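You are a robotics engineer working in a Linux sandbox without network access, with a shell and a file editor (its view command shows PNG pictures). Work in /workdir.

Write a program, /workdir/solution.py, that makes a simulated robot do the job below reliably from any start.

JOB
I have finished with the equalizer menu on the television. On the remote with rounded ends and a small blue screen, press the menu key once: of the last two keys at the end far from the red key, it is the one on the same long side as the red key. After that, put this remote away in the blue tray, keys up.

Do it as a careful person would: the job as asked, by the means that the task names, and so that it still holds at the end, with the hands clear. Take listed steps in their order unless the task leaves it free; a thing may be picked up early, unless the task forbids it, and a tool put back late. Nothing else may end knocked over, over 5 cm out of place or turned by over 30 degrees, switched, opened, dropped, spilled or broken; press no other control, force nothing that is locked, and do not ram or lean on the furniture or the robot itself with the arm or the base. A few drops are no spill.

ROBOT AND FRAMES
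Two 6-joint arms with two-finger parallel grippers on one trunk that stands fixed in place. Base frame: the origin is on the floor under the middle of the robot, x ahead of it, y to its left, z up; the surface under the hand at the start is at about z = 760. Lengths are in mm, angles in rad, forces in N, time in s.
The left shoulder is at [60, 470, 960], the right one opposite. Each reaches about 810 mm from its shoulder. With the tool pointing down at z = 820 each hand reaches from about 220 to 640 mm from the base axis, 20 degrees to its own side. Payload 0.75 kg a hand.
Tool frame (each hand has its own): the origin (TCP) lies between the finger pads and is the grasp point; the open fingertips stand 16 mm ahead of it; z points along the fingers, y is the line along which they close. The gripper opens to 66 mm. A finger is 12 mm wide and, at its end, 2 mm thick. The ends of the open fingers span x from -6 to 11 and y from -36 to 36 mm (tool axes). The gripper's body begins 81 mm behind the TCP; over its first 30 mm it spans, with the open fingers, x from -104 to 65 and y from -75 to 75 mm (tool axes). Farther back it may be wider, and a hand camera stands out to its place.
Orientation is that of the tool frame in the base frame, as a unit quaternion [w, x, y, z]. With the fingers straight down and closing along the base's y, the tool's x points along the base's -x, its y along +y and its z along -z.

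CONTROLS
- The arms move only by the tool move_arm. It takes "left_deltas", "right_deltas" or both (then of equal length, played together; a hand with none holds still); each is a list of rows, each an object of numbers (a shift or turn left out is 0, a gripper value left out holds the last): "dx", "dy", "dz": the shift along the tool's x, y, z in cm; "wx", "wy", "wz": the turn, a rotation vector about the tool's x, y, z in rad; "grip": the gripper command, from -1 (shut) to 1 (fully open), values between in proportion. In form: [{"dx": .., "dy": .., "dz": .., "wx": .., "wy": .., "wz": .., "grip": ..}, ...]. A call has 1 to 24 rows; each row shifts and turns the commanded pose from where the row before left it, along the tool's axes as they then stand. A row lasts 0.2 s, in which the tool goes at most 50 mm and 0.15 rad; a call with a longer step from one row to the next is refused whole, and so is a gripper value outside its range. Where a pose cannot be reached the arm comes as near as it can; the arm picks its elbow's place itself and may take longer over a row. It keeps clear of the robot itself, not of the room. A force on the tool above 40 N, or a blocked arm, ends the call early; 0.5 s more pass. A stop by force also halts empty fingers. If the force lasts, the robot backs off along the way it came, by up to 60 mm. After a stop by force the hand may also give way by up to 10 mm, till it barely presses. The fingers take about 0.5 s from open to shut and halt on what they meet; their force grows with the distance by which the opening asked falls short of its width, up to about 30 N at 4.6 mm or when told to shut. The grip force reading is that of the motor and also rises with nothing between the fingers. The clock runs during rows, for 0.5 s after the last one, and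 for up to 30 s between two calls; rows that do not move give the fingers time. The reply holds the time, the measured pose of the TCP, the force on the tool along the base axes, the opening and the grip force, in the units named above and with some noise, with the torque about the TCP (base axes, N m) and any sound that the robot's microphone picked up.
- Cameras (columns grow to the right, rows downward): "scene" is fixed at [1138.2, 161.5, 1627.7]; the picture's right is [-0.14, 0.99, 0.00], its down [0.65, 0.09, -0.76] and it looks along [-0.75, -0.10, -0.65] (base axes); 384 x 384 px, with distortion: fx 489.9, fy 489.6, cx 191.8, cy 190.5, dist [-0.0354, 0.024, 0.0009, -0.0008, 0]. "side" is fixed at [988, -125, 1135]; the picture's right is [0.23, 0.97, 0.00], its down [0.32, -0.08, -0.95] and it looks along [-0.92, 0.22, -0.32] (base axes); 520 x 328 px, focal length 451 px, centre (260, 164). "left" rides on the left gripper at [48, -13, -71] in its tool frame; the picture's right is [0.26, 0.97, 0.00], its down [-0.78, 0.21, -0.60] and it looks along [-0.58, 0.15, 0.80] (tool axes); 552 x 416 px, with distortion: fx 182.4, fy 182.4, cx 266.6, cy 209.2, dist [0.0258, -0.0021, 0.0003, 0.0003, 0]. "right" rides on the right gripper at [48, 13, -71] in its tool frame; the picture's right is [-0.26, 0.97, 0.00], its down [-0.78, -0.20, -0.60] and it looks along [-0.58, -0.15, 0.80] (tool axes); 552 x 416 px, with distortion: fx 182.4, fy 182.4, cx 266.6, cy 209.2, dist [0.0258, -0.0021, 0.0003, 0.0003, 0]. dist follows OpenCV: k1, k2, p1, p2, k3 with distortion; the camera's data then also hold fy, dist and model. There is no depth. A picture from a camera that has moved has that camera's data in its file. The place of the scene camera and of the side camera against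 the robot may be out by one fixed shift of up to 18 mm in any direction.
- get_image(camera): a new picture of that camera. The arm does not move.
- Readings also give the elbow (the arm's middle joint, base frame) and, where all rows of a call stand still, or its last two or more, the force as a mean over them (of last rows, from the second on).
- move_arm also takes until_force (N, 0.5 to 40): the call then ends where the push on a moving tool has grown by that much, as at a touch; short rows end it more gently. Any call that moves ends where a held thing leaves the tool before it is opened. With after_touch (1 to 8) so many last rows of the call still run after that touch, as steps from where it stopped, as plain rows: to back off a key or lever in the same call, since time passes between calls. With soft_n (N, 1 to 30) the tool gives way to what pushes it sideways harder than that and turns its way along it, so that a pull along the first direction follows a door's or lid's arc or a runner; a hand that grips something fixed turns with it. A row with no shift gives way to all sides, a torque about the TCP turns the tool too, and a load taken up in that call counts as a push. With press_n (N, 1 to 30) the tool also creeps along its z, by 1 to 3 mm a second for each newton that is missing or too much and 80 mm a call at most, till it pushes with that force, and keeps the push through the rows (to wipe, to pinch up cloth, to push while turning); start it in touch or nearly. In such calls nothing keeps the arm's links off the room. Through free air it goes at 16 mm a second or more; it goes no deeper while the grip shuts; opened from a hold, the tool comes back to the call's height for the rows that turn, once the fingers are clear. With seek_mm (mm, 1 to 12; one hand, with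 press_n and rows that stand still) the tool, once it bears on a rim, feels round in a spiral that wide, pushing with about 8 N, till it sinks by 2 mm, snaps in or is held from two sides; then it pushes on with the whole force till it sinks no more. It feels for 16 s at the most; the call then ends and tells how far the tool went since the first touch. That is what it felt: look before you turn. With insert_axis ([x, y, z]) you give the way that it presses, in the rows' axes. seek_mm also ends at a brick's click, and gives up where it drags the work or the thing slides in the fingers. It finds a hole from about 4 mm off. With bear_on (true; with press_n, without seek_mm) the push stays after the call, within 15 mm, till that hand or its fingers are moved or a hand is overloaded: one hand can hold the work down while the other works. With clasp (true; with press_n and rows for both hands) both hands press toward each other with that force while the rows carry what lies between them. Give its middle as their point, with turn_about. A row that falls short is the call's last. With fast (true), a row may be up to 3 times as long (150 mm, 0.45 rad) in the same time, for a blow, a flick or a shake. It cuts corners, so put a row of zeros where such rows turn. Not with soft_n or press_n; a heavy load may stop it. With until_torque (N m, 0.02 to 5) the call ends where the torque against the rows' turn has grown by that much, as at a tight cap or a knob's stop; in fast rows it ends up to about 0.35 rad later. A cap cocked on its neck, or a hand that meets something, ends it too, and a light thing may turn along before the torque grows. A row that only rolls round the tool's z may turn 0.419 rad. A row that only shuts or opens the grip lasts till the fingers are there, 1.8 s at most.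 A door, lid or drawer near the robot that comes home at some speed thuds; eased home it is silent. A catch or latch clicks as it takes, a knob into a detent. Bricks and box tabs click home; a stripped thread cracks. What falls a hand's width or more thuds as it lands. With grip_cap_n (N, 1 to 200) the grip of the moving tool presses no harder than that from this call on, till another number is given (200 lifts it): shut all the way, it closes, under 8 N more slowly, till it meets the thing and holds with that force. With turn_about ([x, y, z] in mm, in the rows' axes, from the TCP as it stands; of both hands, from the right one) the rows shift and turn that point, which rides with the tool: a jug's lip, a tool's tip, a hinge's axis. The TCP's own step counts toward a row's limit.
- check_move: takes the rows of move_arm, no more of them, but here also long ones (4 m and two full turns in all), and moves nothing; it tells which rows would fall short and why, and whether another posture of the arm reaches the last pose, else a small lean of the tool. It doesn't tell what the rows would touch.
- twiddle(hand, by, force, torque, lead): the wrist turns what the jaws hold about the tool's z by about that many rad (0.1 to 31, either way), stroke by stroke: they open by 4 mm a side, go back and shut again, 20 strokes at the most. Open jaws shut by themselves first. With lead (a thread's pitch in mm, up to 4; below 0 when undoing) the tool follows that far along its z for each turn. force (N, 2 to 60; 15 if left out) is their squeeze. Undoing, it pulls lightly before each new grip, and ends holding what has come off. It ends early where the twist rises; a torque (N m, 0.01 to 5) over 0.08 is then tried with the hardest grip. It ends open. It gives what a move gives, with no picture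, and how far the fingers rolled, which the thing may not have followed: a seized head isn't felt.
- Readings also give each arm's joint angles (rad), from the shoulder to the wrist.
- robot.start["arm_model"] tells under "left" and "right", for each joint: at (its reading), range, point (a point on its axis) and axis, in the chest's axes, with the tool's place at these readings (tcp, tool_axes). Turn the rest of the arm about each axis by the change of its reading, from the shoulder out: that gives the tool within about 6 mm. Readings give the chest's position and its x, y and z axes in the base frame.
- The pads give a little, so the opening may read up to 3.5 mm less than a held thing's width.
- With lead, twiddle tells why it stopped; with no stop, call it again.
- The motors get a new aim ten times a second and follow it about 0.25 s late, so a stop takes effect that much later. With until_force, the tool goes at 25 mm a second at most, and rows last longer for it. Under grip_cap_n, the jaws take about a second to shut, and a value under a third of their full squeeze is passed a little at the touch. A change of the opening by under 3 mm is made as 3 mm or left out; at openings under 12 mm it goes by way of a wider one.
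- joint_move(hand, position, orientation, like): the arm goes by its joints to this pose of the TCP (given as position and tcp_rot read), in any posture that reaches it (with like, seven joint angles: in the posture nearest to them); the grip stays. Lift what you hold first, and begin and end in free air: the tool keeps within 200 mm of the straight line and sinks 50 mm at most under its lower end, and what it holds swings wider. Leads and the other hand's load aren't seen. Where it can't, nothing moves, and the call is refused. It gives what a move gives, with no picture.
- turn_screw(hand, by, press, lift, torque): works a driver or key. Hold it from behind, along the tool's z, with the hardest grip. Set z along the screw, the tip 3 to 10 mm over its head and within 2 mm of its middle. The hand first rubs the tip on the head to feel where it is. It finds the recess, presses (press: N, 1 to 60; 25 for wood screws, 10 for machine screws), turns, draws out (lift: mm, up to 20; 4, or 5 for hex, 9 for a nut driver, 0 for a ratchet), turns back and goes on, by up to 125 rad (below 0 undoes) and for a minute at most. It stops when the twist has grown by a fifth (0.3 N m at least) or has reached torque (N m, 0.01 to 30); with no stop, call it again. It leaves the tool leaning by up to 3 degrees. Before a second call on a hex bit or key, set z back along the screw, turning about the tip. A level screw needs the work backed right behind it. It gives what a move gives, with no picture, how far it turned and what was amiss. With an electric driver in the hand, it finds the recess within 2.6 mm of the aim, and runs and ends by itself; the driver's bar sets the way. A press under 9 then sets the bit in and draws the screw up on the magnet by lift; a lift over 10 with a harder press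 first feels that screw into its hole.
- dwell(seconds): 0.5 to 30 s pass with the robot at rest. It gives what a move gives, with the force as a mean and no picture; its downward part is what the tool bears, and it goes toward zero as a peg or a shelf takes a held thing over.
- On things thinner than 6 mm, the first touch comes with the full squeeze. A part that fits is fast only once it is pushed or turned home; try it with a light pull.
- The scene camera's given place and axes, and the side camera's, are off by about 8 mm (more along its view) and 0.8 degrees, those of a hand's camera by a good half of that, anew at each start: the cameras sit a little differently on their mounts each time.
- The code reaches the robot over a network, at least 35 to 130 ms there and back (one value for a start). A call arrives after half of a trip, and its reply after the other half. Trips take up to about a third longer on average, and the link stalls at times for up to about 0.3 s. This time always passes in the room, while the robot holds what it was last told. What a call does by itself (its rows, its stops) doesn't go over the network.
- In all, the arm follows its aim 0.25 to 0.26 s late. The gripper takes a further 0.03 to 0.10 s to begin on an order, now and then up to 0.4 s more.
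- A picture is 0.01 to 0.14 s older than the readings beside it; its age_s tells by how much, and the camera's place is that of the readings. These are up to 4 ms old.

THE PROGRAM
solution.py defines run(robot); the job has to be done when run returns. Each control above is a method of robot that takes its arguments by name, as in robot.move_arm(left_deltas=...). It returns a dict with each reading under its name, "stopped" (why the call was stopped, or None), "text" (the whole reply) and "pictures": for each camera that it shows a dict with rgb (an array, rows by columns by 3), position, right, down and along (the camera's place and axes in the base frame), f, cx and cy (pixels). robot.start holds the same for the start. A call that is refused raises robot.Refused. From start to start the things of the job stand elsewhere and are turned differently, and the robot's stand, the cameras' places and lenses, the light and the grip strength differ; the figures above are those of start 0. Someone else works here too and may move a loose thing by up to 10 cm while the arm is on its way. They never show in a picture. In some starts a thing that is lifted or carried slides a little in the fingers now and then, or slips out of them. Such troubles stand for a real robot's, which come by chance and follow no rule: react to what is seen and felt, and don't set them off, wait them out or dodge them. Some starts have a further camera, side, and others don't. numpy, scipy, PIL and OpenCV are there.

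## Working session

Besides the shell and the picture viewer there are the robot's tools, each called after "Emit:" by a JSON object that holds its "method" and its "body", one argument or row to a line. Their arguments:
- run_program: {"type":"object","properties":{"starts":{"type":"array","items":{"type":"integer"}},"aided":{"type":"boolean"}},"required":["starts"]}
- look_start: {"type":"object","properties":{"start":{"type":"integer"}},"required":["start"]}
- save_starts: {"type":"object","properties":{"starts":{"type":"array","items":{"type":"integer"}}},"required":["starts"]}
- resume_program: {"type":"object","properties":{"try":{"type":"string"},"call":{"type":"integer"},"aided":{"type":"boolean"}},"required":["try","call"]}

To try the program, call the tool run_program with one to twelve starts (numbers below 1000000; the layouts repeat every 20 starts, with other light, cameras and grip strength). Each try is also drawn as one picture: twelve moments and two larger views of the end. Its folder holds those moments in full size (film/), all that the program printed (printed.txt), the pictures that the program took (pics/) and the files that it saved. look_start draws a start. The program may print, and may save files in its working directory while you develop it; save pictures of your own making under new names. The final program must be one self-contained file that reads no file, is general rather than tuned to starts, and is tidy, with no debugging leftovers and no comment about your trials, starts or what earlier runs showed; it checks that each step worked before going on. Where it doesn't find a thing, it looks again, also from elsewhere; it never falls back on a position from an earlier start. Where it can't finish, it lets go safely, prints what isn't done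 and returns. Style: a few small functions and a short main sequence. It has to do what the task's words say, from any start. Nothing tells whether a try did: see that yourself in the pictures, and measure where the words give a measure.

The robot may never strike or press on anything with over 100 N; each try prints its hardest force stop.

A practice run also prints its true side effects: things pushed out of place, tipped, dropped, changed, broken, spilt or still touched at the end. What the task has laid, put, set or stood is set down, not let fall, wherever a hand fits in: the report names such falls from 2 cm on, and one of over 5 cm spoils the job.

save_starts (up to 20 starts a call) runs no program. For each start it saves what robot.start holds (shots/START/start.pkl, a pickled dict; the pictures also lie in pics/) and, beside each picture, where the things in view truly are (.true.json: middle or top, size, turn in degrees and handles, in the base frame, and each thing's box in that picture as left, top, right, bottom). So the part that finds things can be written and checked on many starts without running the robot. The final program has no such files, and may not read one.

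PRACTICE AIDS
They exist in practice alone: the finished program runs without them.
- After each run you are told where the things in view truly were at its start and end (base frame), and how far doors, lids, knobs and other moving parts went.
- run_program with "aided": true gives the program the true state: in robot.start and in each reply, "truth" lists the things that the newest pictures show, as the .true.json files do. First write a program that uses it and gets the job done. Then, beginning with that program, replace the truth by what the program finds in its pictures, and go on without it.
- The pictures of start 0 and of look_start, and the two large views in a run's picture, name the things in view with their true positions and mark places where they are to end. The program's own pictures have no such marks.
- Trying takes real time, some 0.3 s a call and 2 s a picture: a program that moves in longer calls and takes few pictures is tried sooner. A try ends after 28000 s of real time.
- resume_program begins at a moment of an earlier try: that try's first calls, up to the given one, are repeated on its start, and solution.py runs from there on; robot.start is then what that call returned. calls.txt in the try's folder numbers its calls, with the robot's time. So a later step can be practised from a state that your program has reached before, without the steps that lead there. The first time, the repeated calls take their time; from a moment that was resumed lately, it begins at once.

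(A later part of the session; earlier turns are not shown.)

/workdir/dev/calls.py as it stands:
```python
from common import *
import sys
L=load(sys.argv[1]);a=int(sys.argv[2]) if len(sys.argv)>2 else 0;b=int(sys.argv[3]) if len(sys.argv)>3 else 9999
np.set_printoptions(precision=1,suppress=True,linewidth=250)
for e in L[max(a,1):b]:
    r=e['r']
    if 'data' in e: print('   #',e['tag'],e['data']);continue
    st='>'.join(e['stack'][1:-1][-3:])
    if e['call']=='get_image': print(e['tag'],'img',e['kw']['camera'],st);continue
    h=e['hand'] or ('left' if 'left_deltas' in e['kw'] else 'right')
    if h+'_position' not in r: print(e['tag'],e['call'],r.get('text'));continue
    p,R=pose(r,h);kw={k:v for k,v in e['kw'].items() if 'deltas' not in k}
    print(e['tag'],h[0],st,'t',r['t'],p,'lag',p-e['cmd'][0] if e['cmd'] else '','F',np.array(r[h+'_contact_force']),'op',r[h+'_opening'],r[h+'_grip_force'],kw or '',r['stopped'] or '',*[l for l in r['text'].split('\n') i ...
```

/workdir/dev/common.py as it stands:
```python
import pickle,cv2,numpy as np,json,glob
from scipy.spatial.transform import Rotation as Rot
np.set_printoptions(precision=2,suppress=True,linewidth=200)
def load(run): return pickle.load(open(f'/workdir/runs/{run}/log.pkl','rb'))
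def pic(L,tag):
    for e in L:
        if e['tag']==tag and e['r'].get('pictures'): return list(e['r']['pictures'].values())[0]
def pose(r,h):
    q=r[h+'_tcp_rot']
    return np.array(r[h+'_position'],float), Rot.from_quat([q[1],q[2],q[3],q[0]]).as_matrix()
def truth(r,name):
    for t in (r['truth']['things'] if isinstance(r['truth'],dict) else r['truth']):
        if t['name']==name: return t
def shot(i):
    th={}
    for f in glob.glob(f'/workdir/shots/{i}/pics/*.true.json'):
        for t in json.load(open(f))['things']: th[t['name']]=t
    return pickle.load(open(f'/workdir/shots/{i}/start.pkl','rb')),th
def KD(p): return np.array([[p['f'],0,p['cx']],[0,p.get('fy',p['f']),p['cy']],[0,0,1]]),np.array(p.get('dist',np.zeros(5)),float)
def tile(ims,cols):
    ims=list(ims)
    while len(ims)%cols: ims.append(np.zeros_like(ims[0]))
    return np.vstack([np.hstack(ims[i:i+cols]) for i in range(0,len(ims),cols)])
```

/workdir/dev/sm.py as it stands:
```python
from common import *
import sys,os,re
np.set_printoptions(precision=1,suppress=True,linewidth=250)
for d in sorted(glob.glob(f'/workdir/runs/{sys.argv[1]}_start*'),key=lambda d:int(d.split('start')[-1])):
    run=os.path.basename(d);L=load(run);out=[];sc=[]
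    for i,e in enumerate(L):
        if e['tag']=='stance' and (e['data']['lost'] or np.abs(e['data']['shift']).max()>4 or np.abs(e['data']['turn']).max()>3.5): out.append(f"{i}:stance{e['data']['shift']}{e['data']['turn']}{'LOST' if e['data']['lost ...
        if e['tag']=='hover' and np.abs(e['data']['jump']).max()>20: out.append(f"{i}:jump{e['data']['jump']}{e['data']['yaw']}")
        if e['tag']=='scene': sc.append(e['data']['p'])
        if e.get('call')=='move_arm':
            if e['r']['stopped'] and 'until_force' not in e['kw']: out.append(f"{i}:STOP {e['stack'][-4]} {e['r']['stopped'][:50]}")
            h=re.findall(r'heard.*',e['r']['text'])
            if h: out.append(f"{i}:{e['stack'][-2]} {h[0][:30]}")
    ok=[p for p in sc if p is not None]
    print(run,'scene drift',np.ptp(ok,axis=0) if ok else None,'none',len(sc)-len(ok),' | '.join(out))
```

Emit:
{"method": "run_program", "body": {
  "starts": [200,206,210,213,217,219,225,231,232,234]
}}

```text
start 200: the program ran to its end; ended at 95 s after 81 calls; force stops 0; side effects: none; picture: runs/015_start200/film.png
truly, at the start (base frame, mm): universal remote menu key middle [391.0, -126.0, 779.0], slid to -0.0 (shut 0.0, open 1.0); universal remote middle [418.0, -67.0, 769.0], turned -13.0 degrees; blue parts tray top [380.0, 180.0, 764.0], turned 0.0 degrees; parts tray middle [380.0, 180.0, 785.0], turned 0.0 degrees; universal remote quieter key middle [393.0, -106.0, 779.0], slid to -0.0 (shut 0.0, open 1.0); universal remote left key middle [397.0, -91.0, 779.0], slid to -0.0 (shut 0.0, open 1.0); universal remote down key middle [408.0, -110.0, 779.0], slid to -0.0 (shut 0.0, open 1.0); universal remote aspect key middle [401.0, -75.0, 779.0], slid to -0.0 (shut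 0.0, open 1.0); universal remote mute key middle [416.0, -132.0, 779.0], slid to -0.0 (shut 0.0, open 1.0); universal remote louder key middle [422.0, -113.0, 779.0], slid to -0.0 (shut 0.0, open 1.0); universal remote up key middle [415.0, -79.0, 779.0], slid to -0.0 (shut 0.0, open 1.0); universal remote right key middle [426.0, -98.0, 779.0], slid to -0.0 (shut 0.0, open 1.0); universal remote av key middle [430.0, -82.0, 779.0], slid to -0.0 (shut 0.0, open 1.0); universal remote power key middle [422.0, 6.0, 779.0], slid to -0.0 (shut 0.0, open 1.0); universal remote source key middle [447.0, 0.0, 779.0], slid to -0.0 (shut 0.0, open 1.0); light pen plug middle [486.0, -249.0, 767.0], turned 0.0 degrees
truly, at the end (base frame, mm): universal remote menu key middle [378.0, 110.0, 783.0], slid to -0.0 (shut 0.0, open 1.0); universal remote middle [389.0, 175.0, 773.0], turned 1.0 degrees; blue parts tray top [380.0, 180.0, 764.0], turned 0.0 degrees; universal remote power key middle [374.0, 246.0, 783.0], slid to -0.0 (shut 0.0, open 1.0); universal remote source key middle [400.0, 247.0, 783.0], slid to -0.0 (shut 0.0, open 1.0); parts tray middle [380.0, 180.0, 785.0], turned 0.0 degrees; universal remote aspect key middle [374.0, 162.0, 783.0], slid to -0.0 (shut 0.0, open 1.0); universal remote up key middle [389.0, 163.0, 783.0], slid to -0.0 (shut 0.0, open 1.0); universal remote av key middle [404.0, 163.0, 783.0], slid to -0.0 (shut 0.0, open 1.0); universal remote left key middle [375.0, 146.0, 783.0], slid to -0.0 (shut 0.0, open 1.0); light pen plug middle [486.0, -249.0, 767.0], turned 0.0 degrees; universal remote right key middle [405.0, 147.0, 783.0], slid to -0.0 (shut 0.0, open 1.0); universal remote quieter key middle [375.0, 130.0, 783.0],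 slid to -0.0 (shut 0.0, open 1.0); universal remote down key middle [390.0, 131.0, 783.0], slid to -0.0 (shut 0.0, open 1.0); universal remote louder key middle [405.0, 131.0, 783.0], slid to -0.0 (shut 0.0, open 1.0); universal remote mute key middle [404.0, 111.0, 783.0], slid to -0.0 (shut 0.0, open 1.0)
truly, parts that move: universal remote menu key slides from 0 (shut) to 1 (open) mm: -0 at the start, -0 to -0 on the way, -0 at the end; universal remote quieter key slides from 0 (shut) to 1 (open) mm: -0 at the start, -0 to -0 on the way, -0 at the end; universal remote left key slides from 0 (shut) to 1 (open) mm: -0 at the start, -0 to -0 on the way, -0 at the end; universal remote down key slides from 0 (shut) to 1 (open) mm: -0 at the start, -0 to -0 on the way, -0 at the end; universal remote aspect key slides from 0 (shut) to 1 (open) mm: -0 at the start, -0 to -0 on the way, -0 at the end; universal remote mute key slides from 0 (shut) to 1 (open) mm: -0 at the start, -0 to -0 on the way, -0 at the end; universal remote louder key slides from 0 (shut) to 1 (open) mm: -0 at the start, -0 to -0 on the way, -0 at the end; universal remote up key slides from 0 (shut) to 1 (open) mm: -0 at the start, -0 to -0 on the way, -0 at the end
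Done: press the menu key once
Done: lay the remote in the tray, keys up
Done: take the hands away

start 206: the program ran to its end; ended at 58 s after 52 calls; force stops 0; side effects: none; picture: runs/015_start206/film.png
truly, at the start (base frame, mm): universal remote menu key middle [323.0, 26.0, 779.0], slid to -0.0 (shut 0.0, open 1.0); universal remote middle [291.0, 83.0, 769.0], turned 40.0 degrees; blue parts tray top [380.0, 380.0, 764.0], turned 0.0 degrees; universal remote left key middle [298.0, 52.0, 779.0], slid to -0.0 (shut 0.0, open 1.0); universal remote quieter key middle [308.0, 40.0, 779.0], slid to -0.0 (shut 0.0, open 1.0); universal remote aspect key middle [287.0, 64.0, 779.0], slid to -0.0 (shut 0.0, open 1.0); universal remote down key middle [320.0, 49.0, 779.0], slid to -0.0 (shut 0.0, open 1.0); universal remote up key middle [299.0, 74.0, 779.0], slid to -0.0 (shut 0.0, open 1.0); universal remote right key middle [321.0, 71.0, 779.0], slid to -0.0 (shut 0.0, open 1.0); universal remote louder key middle [331.0, 59.0, 779.0], slid to -0.0 (shut 0.0, open 1.0); universal remote av key middle [310.0, 84.0, 779.0], slid to -0.0 (shut 0.0, open 1.0); universal remote mute key middle [342.0, 43.0, 779.0], slid to -0.0 (shut 0.0, open 1.0); universal remote power key middle [234.0, 129.0, 779.0], slid to -0.0 (shut 0.0, open 1.0); universal remote source key middle [254.0, 146.0, 779.0], slid to -0.0 (shut 0.0, open 1.0); parts tray middle [380.0, 380.0, 785.0], turned 0.0 degrees; light pen plug middle [486.0, -49.0, 767.0], turned 0.0 degrees
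truly, at the end (base frame, mm): universal remote menu key middle [380.0, 315.0, 783.0], slid to -0.0 (shut 0.0, open 1.0); universal remote middle [391.0, 379.0, 773.0], turned 2.0 degrees; blue parts tray top [380.0, 380.0, 764.0], turned 0.0 degrees; universal remote quieter key middle [377.0, 335.0, 783.0], slid to -0.0 (shut 0.0, open 1.0); universal remote left key middle [377.0, 351.0, 783.0], slid to -0.0 (shut 0.0, open 1.0); universal remote aspect key middle [376.0, 367.0, 783.0], slid to -0.0 (shut 0.0, open 1.0); universal remote down key middle [392.0, 335.0, 783.0], slid to -0.0 (shut 0.0, open 1.0); universal remote up key middle [391.0, 367.0, 783.0], slid to -0.0 (shut 0.0, open 1.0); universal remote mute key middle [406.0, 316.0, 783.0], slid to -0.0 (shut 0.0, open 1.0); universal remote louder key middle [407.0, 336.0, 783.0], slid to -0.0 (shut 0.0, open 1.0); universal remote right key middle [407.0, 352.0, 783.0], slid to -0.0 (shut 0.0, open 1.0); universal remote av key middle [406.0, 368.0, 783.0], slid to -0.0 (shut 0.0, open 1.0); parts tray middle [380.0, 380.0, 785.0], turned 0.0 degrees; universal remote power key middle [375.0, 451.0, 783.0], slid to -0.0 (shut 0.0, open 1.0); universal remote source key middle [401.0, 452.0, 783.0], slid to -0.0 (shut 0.0, open 1.0); light pen cord middle [499.0, -307.0, 763.0]
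truly, parts that move: universal remote menu key slides from 0 (shut) to 1 (open) mm: -0 at the start, -0 to -0 on the way, -0 at the end; universal remote left key slides from 0 (shut) to 1 (open) mm: -0 at the start, -0 to -0 on the way, -0 at the end; universal remote quieter key slides from 0 (shut) to 1 (open) mm: -0 at the start, -0 to -0 on the way, -0 at the end; universal remote aspect key slides from 0 (shut) to 1 (open) mm: -0 at the start, -0 to -0 on the way, -0 at the end; universal remote down key slides from 0 (shut) to 1 (open) mm: -0 at the start, -0 to -0 on the way, -0 at the end; universal remote up key slides from 0 (shut) to 1 (open) mm: -0 at the start, -0 to -0 on the way, -0 at the end; universal remote right key slides from 0 (shut) to 1 (open) mm: -0 at the start, -0 to -0 on the way, -0 at the end; universal remote louder key slides from 0 (shut) to 1 (open) mm: -0 at the start, -0 to -0 on the way, -0 at the end
Done: press the menu key once
Done: lay the remote in the tray, keys up
Done: take the hands away

start 210: the program ran to its end; ended at 104 s after 81 calls; force stops 0; side effects: none; picture: runs/015_start210/film.png
truly, at the start (base frame, mm): universal remote menu key middle [442.0, -172.0, 779.0], slid to -0.0 (shut 0.0, open 1.0); universal remote middle [424.0, -109.0, 769.0], turned 27.0 degrees; blue parts tray top [430.0, 130.0, 764.0], turned 0.0 degrees; universal remote quieter key middle [431.0, -155.0, 779.0], slid to -0.0 (shut 0.0, open 1.0); universal remote left key middle [423.0, -141.0, 779.0], slid to -0.0 (shut 0.0, open 1.0); universal remote aspect key middle [416.0, -127.0, 779.0], slid to -0.0 (shut 0.0, open 1.0); universal remote down key middle [444.0, -148.0, 779.0], slid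 to -0.0 (shut 0.0, open 1.0); universal remote up key middle [429.0, -120.0, 779.0], slid to -0.0 (shut 0.0, open 1.0); universal remote mute key middle [465.0, -160.0, 779.0], slid to -0.0 (shut 0.0, open 1.0); universal remote louder key middle [457.0, -141.0, 779.0], slid to -0.0 (shut 0.0, open 1.0); universal remote right key middle [450.0, -127.0, 779.0], slid to -0.0 (shut 0.0, open 1.0); universal remote av key middle [443.0, -113.0, 779.0], slid to -0.0 (shut 0.0, open 1.0); parts tray middle [430.0, 130.0, 785.0], turned 0.0 degrees; universal remote power key middle [380.0, -51.0, 779.0], slid to -0.0 (shut 0.0, open 1.0); universal remote source key middle [403.0, -39.0, 779.0], slid to -0.0 (shut 0.0, open 1.0); light pen plug middle [536.0, -299.0, 767.0], turned 0.0 degrees
truly, at the end (base frame, mm): universal remote menu key middle [425.0, 64.0, 783.0], slid to -0.0 (shut 0.0, open 1.0); universal remote middle [437.0, 128.0, 773.0], turned 0.0 degrees; blue parts tray top [430.0, 130.0, 764.0], turned 0.0 degrees; universal remote power key middle [424.0, 200.0, 783.0], slid to -0.0 (shut 0.0, open 1.0); universal remote source key middle [450.0, 200.0, 783.0], slid to -0.0 (shut 0.0, open 1.0); light pen plug middle [536.0, -299.0, 767.0], turned 0.0 degrees; parts tray middle [430.0, 130.0, 785.0], turned 0.0 degrees; universal remote aspect key middle [422.0, 116.0, 783.0], slid to -0.0 (shut 0.0, open 1.0); universal remote up key middle [437.0, 116.0, 783.0], slid to -0.0 (shut 0.0, open 1.0); universal remote av key middle [452.0, 116.0, 783.0], slid to -0.0 (shut 0.0, open 1.0); universal remote left key middle [422.0, 100.0, 783.0], slid to -0.0 (shut 0.0, open 1.0); universal remote right key middle [452.0, 100.0, 783.0], slid to -0.0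 (shut 0.0, open 1.0); universal remote quieter key middle [422.0, 84.0, 783.0], slid to -0.0 (shut 0.0, open 1.0); universal remote down key middle [437.0, 84.0, 783.0], slid to -0.0 (shut 0.0, open 1.0); universal remote louder key middle [452.0, 84.0, 783.0], slid to -0.0 (shut 0.0, open 1.0); power board switch middle [615.0, 323.0, 796.0], turned to 12.0 degrees (shut -12.0, open 12.0)
truly, parts that move: universal remote menu key slides from 0 (shut) to 1 (open) mm: -0 at the start, -0 to -0 on the way, -0 at the end; universal remote quieter key slides from 0 (shut) to 1 (open) mm: -0 at the start, -0 to -0 on the way, -0 at the end; universal remote left key slides from 0 (shut) to 1 (open) mm: -0 at the start, -0 to -0 on the way, -0 at the end; universal remote aspect key slides from 0 (shut) to 1 (open) mm: -0 at the start, -0 to -0 on the way, -0 at the end; universal remote down key slides from 0 (shut) to 1 (open) mm: -0 at the start, -0 to -0 on the way, -0 at the end; universal remote up key slides from 0 (shut) to 1 (open) mm: -0 at the start, -0 to -0 on the way, -0 at the end; universal remote mute key slides from 0 (shut) to 1 (open) mm: -0 at the start, -0 to -0 on the way, -0 at the end; universal remote louder key slides from 0 (shut) to 1 (open) mm: -0 at the start, -0 to -0 on the way, -0 at the end
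Done: press the menu key once
Done: lay the remote in the tray, keys up
Done: take the hands away

start 213: the program ran to its end; ended at 98 s after 80 calls; force stops 0; side effects: none; picture: runs/015_start213/film.png
truly, at the start (base frame, mm): universal remote menu key middle [440.0, -159.0, 779.0], slid to -0.0 (shut 0.0, open 1.0); universal remote middle [404.0, -104.0, 769.0], turned 45.0 degrees; blue parts tray top [430.0, 130.0, 764.0], turned 0.0 degrees; universal remote quieter key middle [424.0, -146.0, 779.0], slid to -0.0 (shut 0.0, open 1.0); universal remote left key middle [413.0, -135.0, 779.0], slid to -0.0 (shut 0.0, open 1.0); universal remote aspect key middle [402.0, -123.0, 779.0], slid to -0.0 (shut 0.0, open 1.0); universal remote down key middle [435.0, -135.0, 779.0], slid to -0.0 (shut 0.0, open 1.0); universal remote up key middle [412.0, -113.0, 779.0], slid to -0.0 (shut 0.0, open 1.0); universal remote mute key middle [458.0, -140.0, 779.0], slid to -0.0 (shut 0.0, open 1.0); universal remote louder key middle [446.0, -125.0, 779.0], slid to -0.0 (shut 0.0, open 1.0); universal remote right key middle [434.0, -113.0, 779.0], slid to -0.0 (shut 0.0, open 1.0); universal remote av key middle [423.0, -102.0, 779.0], slid to -0.0 (shut 0.0, open 1.0); universal remote power key middle [344.0, -62.0, 779.0], slid to -0.0 (shut 0.0, open 1.0); parts tray middle [430.0, 130.0, 785.0], turned 0.0 degrees; universal remote source key middle [362.0, -44.0, 779.0], slid to -0.0 (shut 0.0, open 1.0); light pen plug middle [536.0, -299.0, 767.0], turned 0.0 degrees
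truly, at the end (base frame, mm): universal remote menu key middle [420.0, 60.0, 783.0], slid to -0.0 (shut 0.0, open 1.0); universal remote middle [433.0, 124.0, 773.0], turned 1.0 degrees; blue parts tray top [430.0, 130.0, 764.0], turned 0.0 degrees; universal remote power key middle [419.0, 196.0, 783.0], slid to -0.0 (shut 0.0, open 1.0); universal remote source key middle [445.0, 196.0, 783.0], slid to -0.0 (shut 0.0, open 1.0); light pen plug middle [536.0, -299.0, 767.0], turned 0.0 degrees; parts tray middle [430.0, 130.0, 785.0], turned 0.0 degrees; universal remote aspect key middle [418.0, 112.0, 783.0], slid to -0.0 (shut 0.0, open 1.0); universal remote up key middle [433.0, 112.0, 783.0], slid to -0.0 (shut 0.0, open 1.0); universal remote av key middle [448.0, 112.0, 783.0], slid to -0.0 (shut 0.0, open 1.0); universal remote left key middle [418.0, 96.0, 783.0], slid to -0.0 (shut 0.0, open 1.0); universal remote right key middle [448.0, 96.0, 783.0], slid to -0.0 (shut 0.0, open 1.0); universal remote quieter key middle [418.0, 80.0, 783.0], slid to -0.0 (shut 0.0, open 1.0); universal remote down key middle [433.0, 80.0, 783.0], slid to -0.0 (shut 0.0, open 1.0); universal remote louder key middle [448.0, 80.0, 783.0], slid to -0.0 (shut 0.0, open 1.0); power board switch middle [615.0, 323.0, 796.0], turned to 12.0 degrees (shut -12.0, open 12.0)
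truly, parts that move: universal remote menu key slides from 0 (shut) to 1 (open) mm: -0 at the start, -0 to -0 on the way, -0 at the end; universal remote quieter key slides from 0 (shut) to 1 (open) mm: -0 at the start, -0 to -0 on the way, -0 at the end; universal remote left key slides from 0 (shut) to 1 (open) mm: -0 at the start, -0 to -0 on the way, -0 at the end; universal remote aspect key slides from 0 (shut) to 1 (open) mm: -0 at the start, -0 to -0 on the way, -0 at the end; universal remote down key slides from 0 (shut) to 1 (open) mm: -0 at the start, -0 to -0 on the way, -0 at the end; universal remote up key slides from 0 (shut) to 1 (open) mm: -0 at the start, -0 to -0 on the way, -0 at the end; universal remote mute key slides from 0 (shut) to 1 (open) mm: -0 at the start, -0 to -0 on the way, -0 at the end; universal remote louder key slides from 0 (shut) to 1 (open) mm: -0 at the start, -0 to -0 on the way, -0 at the end
Done: press the menu key once
Done: lay the remote in the tray, keys up
Done: take the hands away

start 217: the program ran to its end; ended at 101 s after 92 calls; force stops 0; side effects: none; picture: runs/015_start217/film.png
truly, at the start (base frame, mm): universal remote menu key middle [381.0, -6.0, 779.0], slid to -0.0 (shut 0.0, open 1.0); universal remote middle [390.0, 59.0, 769.0], turned 4.0 degrees; blue parts tray top [380.0, 480.0, 764.0], turned 0.0 degrees; universal remote quieter key middle [378.0, 14.0, 779.0], slid to -0.0 (shut 0.0, open 1.0); universal remote down key middle [393.0, 15.0, 779.0], slid to -0.0 (shut 0.0, open 1.0); universal remote left key middle [377.0, 30.0, 779.0], slid to -0.0 (shut 0.0, open 1.0); universal remote mute key middle [407.0, -4.0, 779.0], slid to -0.0 (shut 0.0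, open 1.0); universal remote louder key middle [408.0, 16.0, 779.0], slid to -0.0 (shut 0.0, open 1.0); universal remote aspect key middle [376.0, 46.0, 779.0], slid to -0.0 (shut 0.0, open 1.0); universal remote right key middle [407.0, 32.0, 779.0], slid to -0.0 (shut 0.0, open 1.0); universal remote up key middle [391.0, 47.0, 779.0], slid to -0.0 (shut 0.0, open 1.0); universal remote av key middle [406.0, 48.0, 779.0], slid to -0.0 (shut 0.0, open 1.0); universal remote power key middle [372.0, 130.0, 779.0], slid to -0.0 (shut 0.0, open 1.0); universal remote source key middle [398.0, 132.0, 779.0], slid to -0.0 (shut 0.0, open 1.0); parts tray middle [380.0, 480.0, 785.0], turned 0.0 degrees; light pen plug middle [486.0, 51.0, 767.0], turned 0.0 degrees
truly, at the end (base frame, mm): universal remote menu key middle [376.0, 406.0, 783.0], slid to -0.0 (shut 0.0, open 1.0); universal remote middle [389.0, 470.0, 773.0], turned -1.0 degrees; blue parts tray top [380.0, 480.0, 764.0], turned 0.0 degrees; universal remote mute key middle [402.0, 405.0, 783.0], slid to -0.0 (shut 0.0, open 1.0); universal remote quieter key middle [374.0, 426.0, 783.0], slid to -0.0 (shut 0.0, open 1.0); universal remote down key middle [389.0, 426.0, 783.0], slid to -0.0 (shut 0.0, open 1.0); universal remote left key middle [374.0, 442.0, 783.0], slid to -0.0 (shut 0.0, open 1.0); universal remote louder key middle [404.0, 425.0, 783.0], slid to -0.0 (shut 0.0, open 1.0); universal remote right key middle [404.0, 441.0, 783.0], slid to -0.0 (shut 0.0, open 1.0); universal remote aspect key middle [374.0, 458.0, 783.0], slid to -0.0 (shut 0.0, open 1.0); universal remote up key middle [389.0, 458.0, 783.0], slid to -0.0 (shut 0.0, open 1.0); universal remote av key middle [404.0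, 457.0, 783.0], slid to -0.0 (shut 0.0, open 1.0); parts tray middle [380.0, 480.0, 785.0], turned 0.0 degrees; light pen cord middle [499.0, -207.0, 763.0]; universal remote power key middle [377.0, 542.0, 783.0], slid to -0.0 (shut 0.0, open 1.0); universal remote source key middle [403.0, 541.0, 783.0], slid to -0.0 (shut 0.0, open 1.0)
truly, parts that move: universal remote menu key slides from 0 (shut) to 1 (open) mm: -0 at the start, -0 to -0 on the way, -0 at the end; universal remote quieter key slides from 0 (shut) to 1 (open) mm: -0 at the start, -0 to -0 on the way, -0 at the end; universal remote down key slides from 0 (shut) to 1 (open) mm: -0 at the start, -0 to -0 on the way, -0 at the end; universal remote left key slides from 0 (shut) to 1 (open) mm: -0 at the start, -0 to -0 on the way, -0 at the end; universal remote mute key slides from 0 (shut) to 1 (open) mm: -0 at the start, -0 to -0 on the way, -0 at the end; universal remote louder key slides from 0 (shut) to 1 (open) mm: -0 at the start, -0 to -0 on the way, -0 at the end; universal remote aspect key slides from 0 (shut) to 1 (open) mm: -0 at the start, -0 to -0 on the way, -0 at the end; universal remote right key slides from 0 (shut) to 1 (open) mm: -0 at the start, -0 to -0 on the way, -0 at the end
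Trouble: the hand did not line up with the remote
Trouble: stopped in row 8 (left hand): the held thing left the tool; the commanded pose is now the measured one
Done: press the menu key once
Done: lay the remote in the tray, keys up
Done: take the hands away

start 219: the program ran to its end; ended at 89 s after 80 calls; force stops 0; side effects: none; picture: runs/015_start219/film.png
truly, at the start (base frame, mm): universal remote menu key middle [353.0, -177.0, 779.0], slid to -0.0 (shut 0.0, open 1.0); universal remote middle [340.0, -113.0, 769.0], turned 23.0 degrees; blue parts tray top [380.0, 130.0, 764.0], turned 0.0 degrees; universal remote mute key middle [377.0, -167.0, 779.0], slid to -0.0 (shut 0.0, open 1.0); universal remote quieter key middle [344.0, -159.0, 779.0], slid to -0.0 (shut 0.0, open 1.0); universal remote down key middle [357.0, -154.0, 779.0], slid to -0.0 (shut 0.0, open 1.0); universal remote louder key middle [371.0, -148.0, 779.0], slid to -0.0 (shut 0.0, open 1.0); universal remote left key middle [337.0, -145.0, 779.0], slid to -0.0 (shut 0.0, open 1.0); universal remote right key middle [365.0, -133.0, 779.0], slid to -0.0 (shut 0.0, open 1.0); universal remote aspect key middle [331.0, -130.0, 779.0], slid to -0.0 (shut 0.0, open 1.0); universal remote up key middle [345.0, -124.0, 779.0], slid to -0.0 (shut 0.0, open 1.0); universal remote av key middle [358.0, -118.0, 779.0], slid to -0.0 (shut 0.0, open 1.0); light pen plug middle [486.0, -299.0, 767.0], turned 0.0 degrees; universal remote power key middle [300.0, -52.0, 779.0], slid to -0.0 (shut 0.0, open 1.0); universal remote source key middle [324.0, -42.0, 779.0], slid to -0.0 (shut 0.0, open 1.0); parts tray middle [380.0, 130.0, 785.0], turned 0.0 degrees
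truly, at the end (base frame, mm): universal remote menu key middle [377.0, 62.0, 783.0], slid to -0.0 (shut 0.0, open 1.0); universal remote middle [387.0, 126.0, 773.0], turned 3.0 degrees; blue parts tray top [380.0, 130.0, 764.0], turned 0.0 degrees; universal remote power key middle [370.0, 197.0, 783.0], slid to -0.0 (shut 0.0, open 1.0); universal remote source key middle [396.0, 199.0, 783.0], slid to -0.0 (shut 0.0, open 1.0); light pen plug middle [486.0, -299.0, 767.0], turned 0.0 degrees; parts tray middle [380.0, 130.0, 785.0], turned 0.0 degrees; universal remote aspect key middle [373.0, 113.0, 783.0], slid to -0.0 (shut 0.0, open 1.0); universal remote up key middle [387.0, 114.0, 783.0], slid to -0.0 (shut 0.0, open 1.0); power board switch middle [565.0, 323.0, 796.0], turned to 12.0 degrees (shut -12.0, open 12.0); universal remote av key middle [402.0, 115.0, 783.0], slid to -0.0 (shut 0.0, open 1.0); universal remote left key middle [373.0, 97.0, 783.0], slid to -0.0 (shut 0.0, open 1.0); universal remote right key middle [403.0, 99.0, 783.0], slid to -0.0 (shut 0.0, open 1.0); light pen middle [526.0, -395.0, 767.0], turned -90.0 degrees; universal remote quieter key middle [374.0, 81.0, 783.0], slid to -0.0 (shut 0.0, open 1.0); universal remote down key middle [389.0, 82.0, 783.0], slid to -0.0 (shut 0.0, open 1.0)
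truly, parts that move: universal remote menu key slides from 0 (shut) to 1 (open) mm: -0 at the start, -0 to -0 on the way, -0 at the end; universal remote mute key slides from 0 (shut) to 1 (open) mm: -0 at the start, -0 to -0 on the way, -0 at the end; universal remote quieter key slides from 0 (shut) to 1 (open) mm: -0 at the start, -0 to -0 on the way, -0 at the end; universal remote down key slides from 0 (shut) to 1 (open) mm: -0 at the start, -0 to -0 on the way, -0 at the end; universal remote louder key slides from 0 (shut) to 1 (open) mm: -0 at the start, -0 to -0 on the way, -0 at the end; universal remote left key slides from 0 (shut) to 1 (open) mm: -0 at the start, -0 to -0 on the way, -0 at the end; universal remote right key slides from 0 (shut) to 1 (open) mm: -0 at the start, -0 to -0 on the way, -0 at the end; universal remote aspect key slides from 0 (shut) to 1 (open) mm: -0 at the start, -0 to -0 on the way, -0 at the end
Done: press the menu key once
Done: lay the remote in the tray, keys up
Done: take the hands away

start 225: the program ran to its end; ended at 129 s after 121 calls; force stops 0; side effects: none; picture: runs/015_start225/film.png
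truly, at the start (base frame, mm): universal remote menu key middle [392.0, -166.0, 779.0], slid to -0.0 (shut 0.0, open 1.0); universal remote middle [386.0, -101.0, 769.0], turned 16.0 degrees; blue parts tray top [430.0, 130.0, 764.0], turned 0.0 degrees; parts tray middle [430.0, 130.0, 785.0], turned 0.0 degrees; universal remote source key middle [378.0, -28.0, 779.0], slid to -0.0 (shut 0.0, open 1.0); universal remote power key middle [353.0, -36.0, 779.0], slid to -0.0 (shut 0.0, open 1.0); universal remote left key middle [379.0, -132.0, 779.0], slid to -0.0 (shut 0.0, open 1.0); universal remote aspect key middle [375.0, -117.0, 779.0], slid to -0.0 (shut 0.0, open 1.0); universal remote quieter key middle [384.0, -148.0, 779.0], slid to -0.0 (shut 0.0, open 1.0); universal remote up key middle [389.0, -113.0, 779.0], slid to -0.0 (shut 0.0, open 1.0); universal remote down key middle [398.0, -143.0, 779.0], slid to -0.0 (shut 0.0, open 1.0); universal remote right key middle [408.0, -124.0, 779.0], slid to -0.0 (shut 0.0, open 1.0); universal remote av key middle [404.0, -108.0, 779.0], slid to -0.0 (shut 0.0, open 1.0); universal remote louder key middle [413.0, -139.0, 779.0], slid to -0.0 (shut 0.0, open 1.0); universal remote mute key middle [417.0, -159.0, 779.0], slid to -0.0 (shut 0.0, open 1.0); power adapter middle [648.0, 153.0, 811.0], turned -78.0 degrees
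truly, at the end (base frame, mm): universal remote menu key middle [424.0, 61.0, 783.0], slid to -0.0 (shut 0.0, open 1.0); universal remote middle [436.0, 125.0, 773.0], turned 0.0 degrees; blue parts tray top [430.0, 130.0, 764.0], turned 0.0 degrees; universal remote power key middle [423.0, 197.0, 783.0], slid to -0.0 (shut 0.0, open 1.0); universal remote source key middle [449.0, 197.0, 783.0], slid to -0.0 (shut 0.0, open 1.0); parts tray middle [430.0, 130.0, 785.0], turned 0.0 degrees; universal remote aspect key middle [421.0, 113.0, 783.0], slid to -0.0 (shut 0.0, open 1.0); light pen plug middle [536.0, -299.0, 767.0], turned 0.0 degrees; universal remote up key middle [436.0, 113.0, 783.0], slid to -0.0 (shut 0.0, open 1.0); universal remote av key middle [451.0, 113.0, 783.0], slid to -0.0 (shut 0.0, open 1.0); universal remote left key middle [421.0, 97.0, 783.0], slid to -0.0 (shut 0.0, open 1.0); universal remote right key middle [451.0, 97.0, 783.0], slid to -0.0 (shut 0.0, open 1.0); universal remote quieter key middle [421.0, 81.0, 783.0], slid to -0.0 (shut 0.0, open 1.0); universal remote down key middle [436.0, 81.0, 783.0], slid to -0.0 (shut 0.0, open 1.0); universal remote louder key middle [451.0, 81.0, 783.0], slid to -0.0 (shut 0.0, open 1.0); power board switch middle [615.0, 323.0, 796.0], turned to 12.0 degrees (shut -12.0, open 12.0)
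truly, parts that move: universal remote menu key slides from 0 (shut) to 1 (open) mm: -0 at the start, -0 to -0 on the way, -0 at the end; universal remote source key slides from 0 (shut) to 1 (open) mm: -0 at the start, -0 to -0 on the way, -0 at the end; universal remote power key slides from 0 (shut) to 1 (open) mm: -0 at the start, -0 to -0 on the way, -0 at the end; universal remote left key slides from 0 (shut) to 1 (open) mm: -0 at the start, -0 to -0 on the way, -0 at the end; universal remote aspect key slides from 0 (shut) to 1 (open) mm: -0 at the start, -0 to -0 on the way, -0 at the end; universal remote quieter key slides from 0 (shut) to 1 (open) mm: -0 at the start, -0 to -0 on the way, -0 at the end; universal remote up key slides from 0 (shut) to 1 (open) mm: -0 at the start, -0 to -0 on the way, -0 at the end; universal remote down key slides from 0 (shut) to 1 (open) mm: -0 at the start, -0 to -0 on the way, -0 at the end
Trouble: stopped in row 3 (left hand): the held thing left the tool; the commanded pose is now the measured one
Trouble: stopped in row 1 (left hand): the held thing left the tool; the commanded pose is now the measured one
Done: press the menu key once
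Done: lay the remote in the tray, keys up
Done: take the hands away

start 231: the program ran to its end; ended at 96 s after 80 calls; force stops 0; side effects: none; picture: runs/015_start231/film.png
truly, at the start (base frame, mm): universal remote menu key middle [437.0, -180.0, 779.0], slid to -0.0 (shut 0.0, open 1.0); universal remote middle [402.0, -125.0, 769.0], turned 44.0 degrees; blue parts tray top [430.0, 130.0, 764.0], turned 0.0 degrees; universal remote source key middle [361.0, -64.0, 779.0], slid to -0.0 (shut 0.0, open 1.0); universal remote power key middle [342.0, -82.0, 779.0], slid to -0.0 (shut 0.0, open 1.0); universal remote quieter key middle [422.0, -167.0, 779.0], slid to -0.0 (shut 0.0, open 1.0); universal remote left key middle [411.0, -156.0, 779.0], slid to -0.0 (shut 0.0, open 1.0); universal remote aspect key middle [400.0, -144.0, 779.0], slid to -0.0 (shut 0.0, open 1.0); parts tray middle [430.0, 130.0, 785.0], turned 0.0 degrees; universal remote down key middle [433.0, -157.0, 779.0], slid to -0.0 (shut 0.0, open 1.0); universal remote mute key middle [456.0, -162.0, 779.0], slid to -0.0 (shut 0.0, open 1.0); universal remote up key middle [410.0, -134.0, 779.0], slid to -0.0 (shut 0.0, open 1.0); universal remote louder key middle [443.0, -146.0, 779.0], slid to -0.0 (shut 0.0, open 1.0); universal remote right key middle [432.0, -135.0, 779.0], slid to -0.0 (shut 0.0, open 1.0); universal remote av key middle [421.0, -123.0, 779.0], slid to -0.0 (shut 0.0, open 1.0); light pen plug middle [536.0, -299.0, 767.0], turned 0.0 degrees
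truly, at the end (base frame, mm): universal remote menu key middle [433.0, 62.0, 783.0], slid to -0.0 (shut 0.0, open 1.0); universal remote middle [444.0, 126.0, 773.0], turned 2.0 degrees; blue parts tray top [430.0, 130.0, 764.0], turned 0.0 degrees; universal remote power key middle [429.0, 198.0, 783.0], slid to -0.0 (shut 0.0, open 1.0); universal remote source key middle [455.0, 199.0, 783.0], slid to -0.0 (shut 0.0, open 1.0); light pen plug middle [536.0, -299.0, 767.0], turned 0.0 degrees; parts tray middle [430.0, 130.0, 785.0], turned 0.0 degrees; universal remote aspect key middle [429.0, 114.0, 783.0], slid to -0.0 (shut 0.0, open 1.0); universal remote up key middle [444.0, 114.0, 783.0], slid to -0.0 (shut 0.0, open 1.0); universal remote av key middle [459.0, 115.0, 783.0], slid to -0.0 (shut 0.0, open 1.0); universal remote left key middle [430.0, 98.0, 783.0], slid to -0.0 (shut 0.0, open 1.0); universal remote right key middle [460.0, 99.0, 783.0], slid to -0.0 (shut 0.0, open 1.0); universal remote quieter key middle [430.0, 82.0, 783.0], slid to -0.0 (shut 0.0, open 1.0); universal remote down key middle [445.0, 82.0, 783.0], slid to -0.0 (shut 0.0, open 1.0); universal remote louder key middle [460.0, 83.0, 783.0], slid to -0.0 (shut 0.0, open 1.0); power board switch middle [615.0, 323.0, 796.0], turned to 12.0 degrees (shut -12.0, open 12.0)
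truly, parts that move: universal remote menu key slides from 0 (shut) to 1 (open) mm: -0 at the start, -0 to -0 on the way, -0 at the end; universal remote source key slides from 0 (shut) to 1 (open) mm: -0 at the start, -0 to -0 on the way, -0 at the end; universal remote power key slides from 0 (shut) to 1 (open) mm: -0 at the start, -0 to -0 on the way, -0 at the end; universal remote quieter key slides from 0 (shut) to 1 (open) mm: -0 at the start, -0 to -0 on the way, -0 at the end; universal remote left key slides from 0 (shut) to 1 (open) mm: -0 at the start, -0 to -0 on the way, -0 at the end; universal remote aspect key slides from 0 (shut) to 1 (open) mm: -0 at the start, -0 to -0 on the way, -0 at the end; universal remote down key slides from 0 (shut) to 1 (open) mm: -0 at the start, -0 to -0 on the way, -0 at the end; universal remote mute key slides from 0 (shut) to 1 (open) mm: -0 at the start, -0 to -0 on the way, -0 at the end
Done: press the menu key once
Done: lay the remote in the tray, keys up
Done: take the hands away

start 232: the program ran to its end; ended at 92 s after 80 calls; force stops 0; side effects: none; picture: runs/015_start232/film.png
truly, at the start (base frame, mm): universal remote menu key middle [449.0, -194.0, 779.0], slid to -0.0 (shut 0.0, open 1.0); universal remote middle [466.0, -131.0, 769.0], turned -3.0 degrees; blue parts tray top [430.0, 130.0, 764.0], turned 0.0 degrees; parts tray middle [430.0, 130.0, 785.0], turned 0.0 degrees; universal remote power key middle [457.0, -58.0, 779.0], slid to -0.0 (shut 0.0, open 1.0); universal remote source key middle [483.0, -60.0, 779.0], slid to -0.0 (shut 0.0, open 1.0); universal remote quieter key middle [449.0, -174.0, 779.0], slid to -0.0 (shut 0.0, open 1.0);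 universal remote left key middle [449.0, -158.0, 779.0], slid to -0.0 (shut 0.0, open 1.0); universal remote aspect key middle [450.0, -142.0, 779.0], slid to -0.0 (shut 0.0, open 1.0); universal remote down key middle [464.0, -175.0, 779.0], slid to -0.0 (shut 0.0, open 1.0); universal remote up key middle [465.0, -143.0, 779.0], slid to -0.0 (shut 0.0, open 1.0); universal remote mute key middle [475.0, -196.0, 779.0], slid to -0.0 (shut 0.0, open 1.0); universal remote louder key middle [478.0, -176.0, 779.0], slid to -0.0 (shut 0.0, open 1.0); universal remote right key middle [479.0, -160.0, 779.0], slid to -0.0 (shut 0.0, open 1.0); universal remote av key middle [480.0, -144.0, 779.0], slid to -0.0 (shut 0.0, open 1.0); power adapter middle [648.0, 153.0, 811.0], turned -78.0 degrees
truly, at the end (base frame, mm): universal remote menu key middle [422.0, 61.0, 783.0], slid to -0.0 (shut 0.0, open 1.0); universal remote middle [435.0, 125.0, 773.0], turned 0.0 degrees; blue parts tray top [430.0, 130.0, 764.0], turned 0.0 degrees; universal remote power key middle [423.0, 197.0, 783.0], slid to -0.0 (shut 0.0, open 1.0); universal remote source key middle [449.0, 197.0, 783.0], slid to -0.0 (shut 0.0, open 1.0); light pen plug middle [536.0, -299.0, 767.0], turned 0.0 degrees; parts tray middle [430.0, 130.0, 785.0], turned 0.0 degrees; universal remote aspect key middle [420.0, 113.0, 783.0], slid to -0.0 (shut 0.0, open 1.0); universal remote up key middle [435.0, 113.0, 783.0], slid to -0.0 (shut 0.0, open 1.0); universal remote av key middle [450.0, 113.0, 783.0], slid to -0.0 (shut 0.0, open 1.0); universal remote left key middle [420.0, 97.0, 783.0], slid to -0.0 (shut 0.0, open 1.0); universal remote right key middle [450.0, 97.0, 783.0], slid to -0.0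 (shut 0.0, open 1.0); universal remote quieter key middle [420.0, 81.0, 783.0], slid to -0.0 (shut 0.0, open 1.0); universal remote down key middle [435.0, 81.0, 783.0], slid to -0.0 (shut 0.0, open 1.0); universal remote louder key middle [450.0, 81.0, 783.0], slid to -0.0 (shut 0.0, open 1.0); power board switch middle [615.0, 323.0, 796.0], turned to 12.0 degrees (shut -12.0, open 12.0)
truly, parts that move: universal remote menu key slides from 0 (shut) to 1 (open) mm: -0 at the start, -0 to -0 on the way, -0 at the end; universal remote power key slides from 0 (shut) to 1 (open) mm: -0 at the start, -0 to -0 on the way, -0 at the end; universal remote source key slides from 0 (shut) to 1 (open) mm: -0 at the start, -0 to -0 on the way, -0 at the end; universal remote quieter key slides from 0 (shut) to 1 (open) mm: -0 at the start, -0 to -0 on the way, -0 at the end; universal remote left key slides from 0 (shut) to 1 (open) mm: -0 at the start, -0 to -0 on the way, -0 at the end; universal remote aspect key slides from 0 (shut) to 1 (open) mm: -0 at the start, -0 to -0 on the way, -0 at the end; universal remote down key slides from 0 (shut) to 1 (open) mm: -0 at the start, -0 to -0 on the way, -0 at the end; universal remote up key slides from 0 (shut) to 1 (open) mm: -0 at the start, -0 to -0 on the way, -0 at the end
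Done: press the menu key once
Done: lay the remote in the tray, keys up
Done: take the hands away

start 234: the program ran to its end; ended at 117 s after 101 calls; force stops 0; side effects: none; picture: runs/015_start234/film.png
truly, at the start (base frame, mm): universal remote menu key middle [393.0, -138.0, 779.0], slid to -0.0 (shut 0.0, open 1.0); universal remote middle [450.0, -106.0, 769.0], turned -49.0 degrees; blue parts tray top [430.0, 130.0, 764.0], turned 0.0 degrees; parts tray middle [430.0, 130.0, 785.0], turned 0.0 degrees; universal remote mute key middle [410.0, -158.0, 779.0], slid to -0.0 (shut 0.0, open 1.0); universal remote louder key middle [427.0, -146.0, 779.0], slid to -0.0 (shut 0.0, open 1.0); universal remote down key middle [417.0, -135.0, 779.0], slid to -0.0 (shut 0.0, open 1.0); universal remote quieter key middle [407.0, -124.0, 779.0], slid to -0.0 (shut 0.0, open 1.0); universal remote right key middle [439.0, -136.0, 779.0], slid to -0.0 (shut 0.0, open 1.0); universal remote power key middle [496.0, -49.0, 779.0], slid to -0.0 (shut 0.0, open 1.0); universal remote left key middle [419.0, -113.0, 779.0], slid to -0.0 (shut 0.0, open 1.0); universal remote aspect key middle [431.0, -103.0, 779.0], slid to -0.0 (shut 0.0, open 1.0); universal remote av key middle [451.0, -125.0, 779.0], slid to -0.0 (shut 0.0, open 1.0); universal remote up key middle [441.0, -114.0, 779.0], slid to -0.0 (shut 0.0, open 1.0); universal remote source key middle [513.0, -68.0, 779.0], slid to -0.0 (shut 0.0, open 1.0); light pen plug middle [536.0, -299.0, 767.0], turned 0.0 degrees
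truly, at the end (base frame, mm): universal remote menu key middle [415.0, 58.0, 783.0], slid to -0.0 (shut 0.0, open 1.0); universal remote middle [429.0, 121.0, 773.0], turned -1.0 degrees; blue parts tray top [430.0, 130.0, 764.0], turned 0.0 degrees; universal remote power key middle [416.0, 194.0, 783.0], slid to -0.0 (shut 0.0, open 1.0); universal remote source key middle [442.0, 193.0, 783.0], slid to -0.0 (shut 0.0, open 1.0); light pen plug middle [536.0, -299.0, 767.0], turned 0.0 degrees; parts tray middle [430.0, 130.0, 785.0], turned 0.0 degrees; universal remote aspect key middle [414.0, 110.0, 783.0], slid to -0.0 (shut 0.0, open 1.0); universal remote up key middle [429.0, 109.0, 783.0], slid to -0.0 (shut 0.0, open 1.0); universal remote av key middle [444.0, 109.0, 783.0], slid to -0.0 (shut 0.0, open 1.0); universal remote left key middle [413.0, 94.0, 783.0], slid to -0.0 (shut 0.0, open 1.0); universal remote right key middle [443.0, 93.0, 783.0], slid to -0.0 (shut 0.0, open 1.0); universal remote quieter key middle [413.0, 78.0, 783.0], slid to -0.0 (shut 0.0, open 1.0); universal remote down key middle [428.0, 77.0, 783.0], slid to -0.0 (shut 0.0, open 1.0); power board switch middle [615.0, 323.0, 796.0], turned to 12.0 degrees (shut -12.0, open 12.0); universal remote louder key middle [443.0, 77.0, 783.0], slid to -0.0 (shut 0.0, open 1.0)
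truly, parts that move: universal remote menu key slides from 0 (shut) to 1 (open) mm: -0 at the start, -0 to -0 on the way, -0 at the end; universal remote mute key slides from 0 (shut) to 1 (open) mm: -0 at the start, -0 to -0 on the way, -0 at the end; universal remote louder key slides from 0 (shut) to 1 (open) mm: -0 at the start, -0 to -0 on the way, -0 at the end; universal remote down key slides from 0 (shut) to 1 (open) mm: -0 at the start, -0 to -0 on the way, -0 at the end; universal remote quieter key slides from 0 (shut) to 1 (open) mm: -0 at the start, -0 to -0 on the way, -0 at the end; universal remote right key slides from 0 (shut) to 1 (open) mm: -0 at the start, -0 to -0 on the way, -0 at the end; universal remote power key slides from 0 (shut) to 1 (open) mm: -0 at the start, -0 to -0 on the way, -0 at the end; universal remote left key slides from 0 (shut) to 1 (open) mm: -0 at the start, -0 to -0 on the way, -0 at the end
Trouble: stopped in row 3 (left hand): the held thing left the tool; the commanded pose is now the measured one
Done: press the menu key once
Done: lay the remote in the tray, keys up
Done: take the hands away
```

```bash
cd /workdir/dev && python3 sm.py 015; python3 calls.py 015_start217 1 45 | cut -c1-200; cat pics.py; python3 pics.py 5 $(for s in 200 206 210 213 217 219 225 231 232 234; do echo 015_start$s:tv; done)
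```

```text
015_start200 scene drift [1. 0.] none 0 18:tap heard: click
015_start206 scene drift [0. 1.] none 0 17:tap heard: click
015_start210 scene drift [1. 1.] none 0 18:tap heard: click
015_start213 scene drift [0. 0.] none 0 17:tap heard: click
015_start217 scene drift [0. 0.] none 0 34:tap heard: click | 61:stance[0.1 0.6 0.4][ 4.5 -1.8  1.1] | 62:STOP steer stopped in row 8 (left hand): the held thing left  | 91:stance[-0.   1.   5.3][-2.7  0.4  0.1]
015_start219 scene drift [0. 1.] none 0 17:tap heard: click | 79:stance[0. 0. 0.][0. 0. 0.]LOST | 84:stance[0. 0. 0.][0. 0. 0.]LOST
015_start225 scene drift [0. 1.] none 0 17:tap heard: click | 73:STOP steer stopped in row 3 (left hand): the held thing left  | 97:STOP steer stopped in row 1 (left hand): the held thing left  | 131:stance[0. 0. 0.][0. 0. 0.]LOST
015_start231 scene drift [0. 0.] none 0 18:tap heard: click
015_start232 scene drift [0. 0.] none 0 17:tap heard: click
015_start234 scene drift [0. 0.] none 0 17:tap heard: click | 74:STOP steer stopped in row 3 (left hand): the held thing left  | 103:stance[-0.2  0.7  3.2][-4.  -0.5  0.6]
1 img right press_menu_key>find_remote>see_remote
2 l travel>move>play t 3.6 [ 328.1  333.  1008.6] lag [-1.9  4.  -1.4] F [-10.2   6.4  -4.9] op 66.0 0.1  
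3 r travel>move>play t 6.8 [373.7 -21.8 891.7] lag [ -1.   -0.4 -12.3] F [15.1 22.1  0. ] op 66.0 0.0  
4 img right hover>hover>see_remote
   # hover {'jump': array([-3.,  6.,  2.]), 'yaw': 1}
6 r persist>press_menu_key>grip t 8.3 [374.3 -22.4 892. ] lag [ -0.4  -1.  -12. ] F [13.1 19.4 -0.4] op 0.0 25.3  
7 r close_in>move>play t 9.2 [378.2 -10.3 868.7] lag [1.  0.7 7.5] F [-2.9 -6.8  2. ] op 0.0 25.4  
8 img right press_menu_key>close_in>see_remote
9 r close_in>shift>play t 10.4 [378.1  -6.2 844.8] lag [ 2.4  4.1 10.8] F [4.3 5.  6.1] op 0.0 25.2  
10 img right press_menu_key>close_in>see_remote
11 r close_in>shift>play t 11.6 [376.7  -7.5 826. ] lag [ 1.7  3.9 10.1] F [3.6 5.  4.6] op 0.0 25.3  
12 img right press_menu_key>close_in>see_remote
13 r close_in>shift>play t 12.7 [377.3  -7.9 814.3] lag [1.6 2.  9.2] F [ 0.8 -0.6  4.6] op 0.0 25.4  
14 img right press_menu_key>close_in>see_remote
15 r close_in>shift>play t 13.8 [375.7  -8.2 804. ] lag [-0.5 -1.1  5.3] F [-11.5 -18.7   2.6] op 0.0 25.1  
16 img right press_menu_key>close_in>see_remote
17 r withdraw>shift>play t 15.5 [365.7 -24.5 902.1] lag [ -1.6  -3.3 -17.9] F [-1.9 -3.  -7.4] op 0.0 25.0  
18 r let_go>withdraw>grip t 16.7 [365.4 -24.4 905.1] lag [ -1.9  -3.2 -14.9] F [-3.4 -4.3 -7.8] op 65.5 0.0  
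19 img right press_menu_key>find_remote>see_remote
20 r travel>move>play t 18.4 [372.4 -17.3 906.6] lag [ 0.9 -0.9  1.8] F [ 8.6 11.8  4.6] op 65.5 0.0  
21 img right hover>hover>see_remote
   # hover {'jump': array([-0.,  0.,  0.]), 'yaw': 0}
23 r persist>press_menu_key>grip t 20.4 [372.8 -17.1 906.3] lag [ 1.3 -0.7  1.5] F [-0.9 -0.9 -0.2] op 0.0 24.5  
24 r close_in>move>play t 21.3 [377.5  -9.6 871.7] lag [ 2.6  1.4 11.4] F [2.9 2.7 4.1] op 0.0 25.1  
25 img right press_menu_key>close_in>see_remote
26 r close_in>shift>play t 22.5 [375.7  -8.5 842.7] lag [ 3.5  2.8 10.6] F [3.1 5.  5.5] op 0.0 24.3  
27 img right press_menu_key>close_in>see_remote
28 r close_in>shift>play t 23.6 [375.   -7.2 825.3] lag [ 2.7  2.7 10.3] F [3.5 4.6 5. ] op 0.0 25.2  
29 img right press_menu_key>close_in>see_remote
30 r close_in>shift>play t 24.7 [375.   -6.6 813.7] lag [1.2 1.7 9.3] F [-0.1 -0.2  4.8] op 0.0 24.8  
31 img right press_menu_key>close_in>see_remote
32 r close_in>shift>play t 25.8 [374.6  -7.5 803.8] lag [-1.1 -1.1  5.6] F [-11.3 -18.6   2.6] op 0.0 25.0  
33 img right press_menu_key>close_in>see_remote
34 r persist>press_menu_key>tap t 28.1 [348.9 -35.6 852.5] lag [-0.4  2.9 -8.4] F [10.  14.8 -3.3] op 0.0 24.9   heard: click
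35 r withdraw>shift>play t 29.1 [341.7 -47.9 905.5] lag [ -3.5  -2.8 -14.5] F [-3.  -2.7 -8.1] op 0.0 24.7  
36 r put_away>withdraw>grip t 30.2 [342.2 -47.5 907.7] lag [ -3.   -2.4 -12.3] F [-1.8 -4.7 -8. ] op 66.0 0.1  
37 img right put_away>find_remote>see_remote
38 img scene find_tray>scene_tray>scene_tray
   # scene {'p': array([375., 467.])}
40 r travel>move>play t 38.7 [ 331.9 -325.4 1008.2] lag [ 1.9  3.6 -1.8] F [11.8  7.3  2.7] op 66.0 0.1  
41 l travel>move>play t 40.3 [ 309.8  463.8 1009. ] lag [ 4.8 -3.  -1. ] F [13.2 -0.6  2.8] op 66.0 0.1  
42 img left carry_to_tray>measure_tray>see_tray
43 img scene carry_to_tray>scene_tray>scene_tray
   # scene {'p': array([375., 467.])}
from common import *
import sys
# pics.py cols run:tags|substring ...
ims=[]
for a in sys.argv[2:]:
    run,sel=a.split(':');L=load(run)
    for e in L[1:]:
        if e['r'].get('pictures') and any(s==e['tag'] or s in e['stack'] or (s=='tv' and not e['stack']) for s in sel.split(',')):
            im=cv2.resize(list(e['r']['pictures'].values())[0]['rgb'][:,:,::-1].copy(),(552,416))
            cv2.putText(im,run+' '+e['tag']+' '+'>'.join(e['stack'][-3:-1]),(5,410),0,0.5,(0,255,255),1);ims.append(im)
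cv2.imwrite('z.png',tile(ims,int(sys.argv[1])))
```

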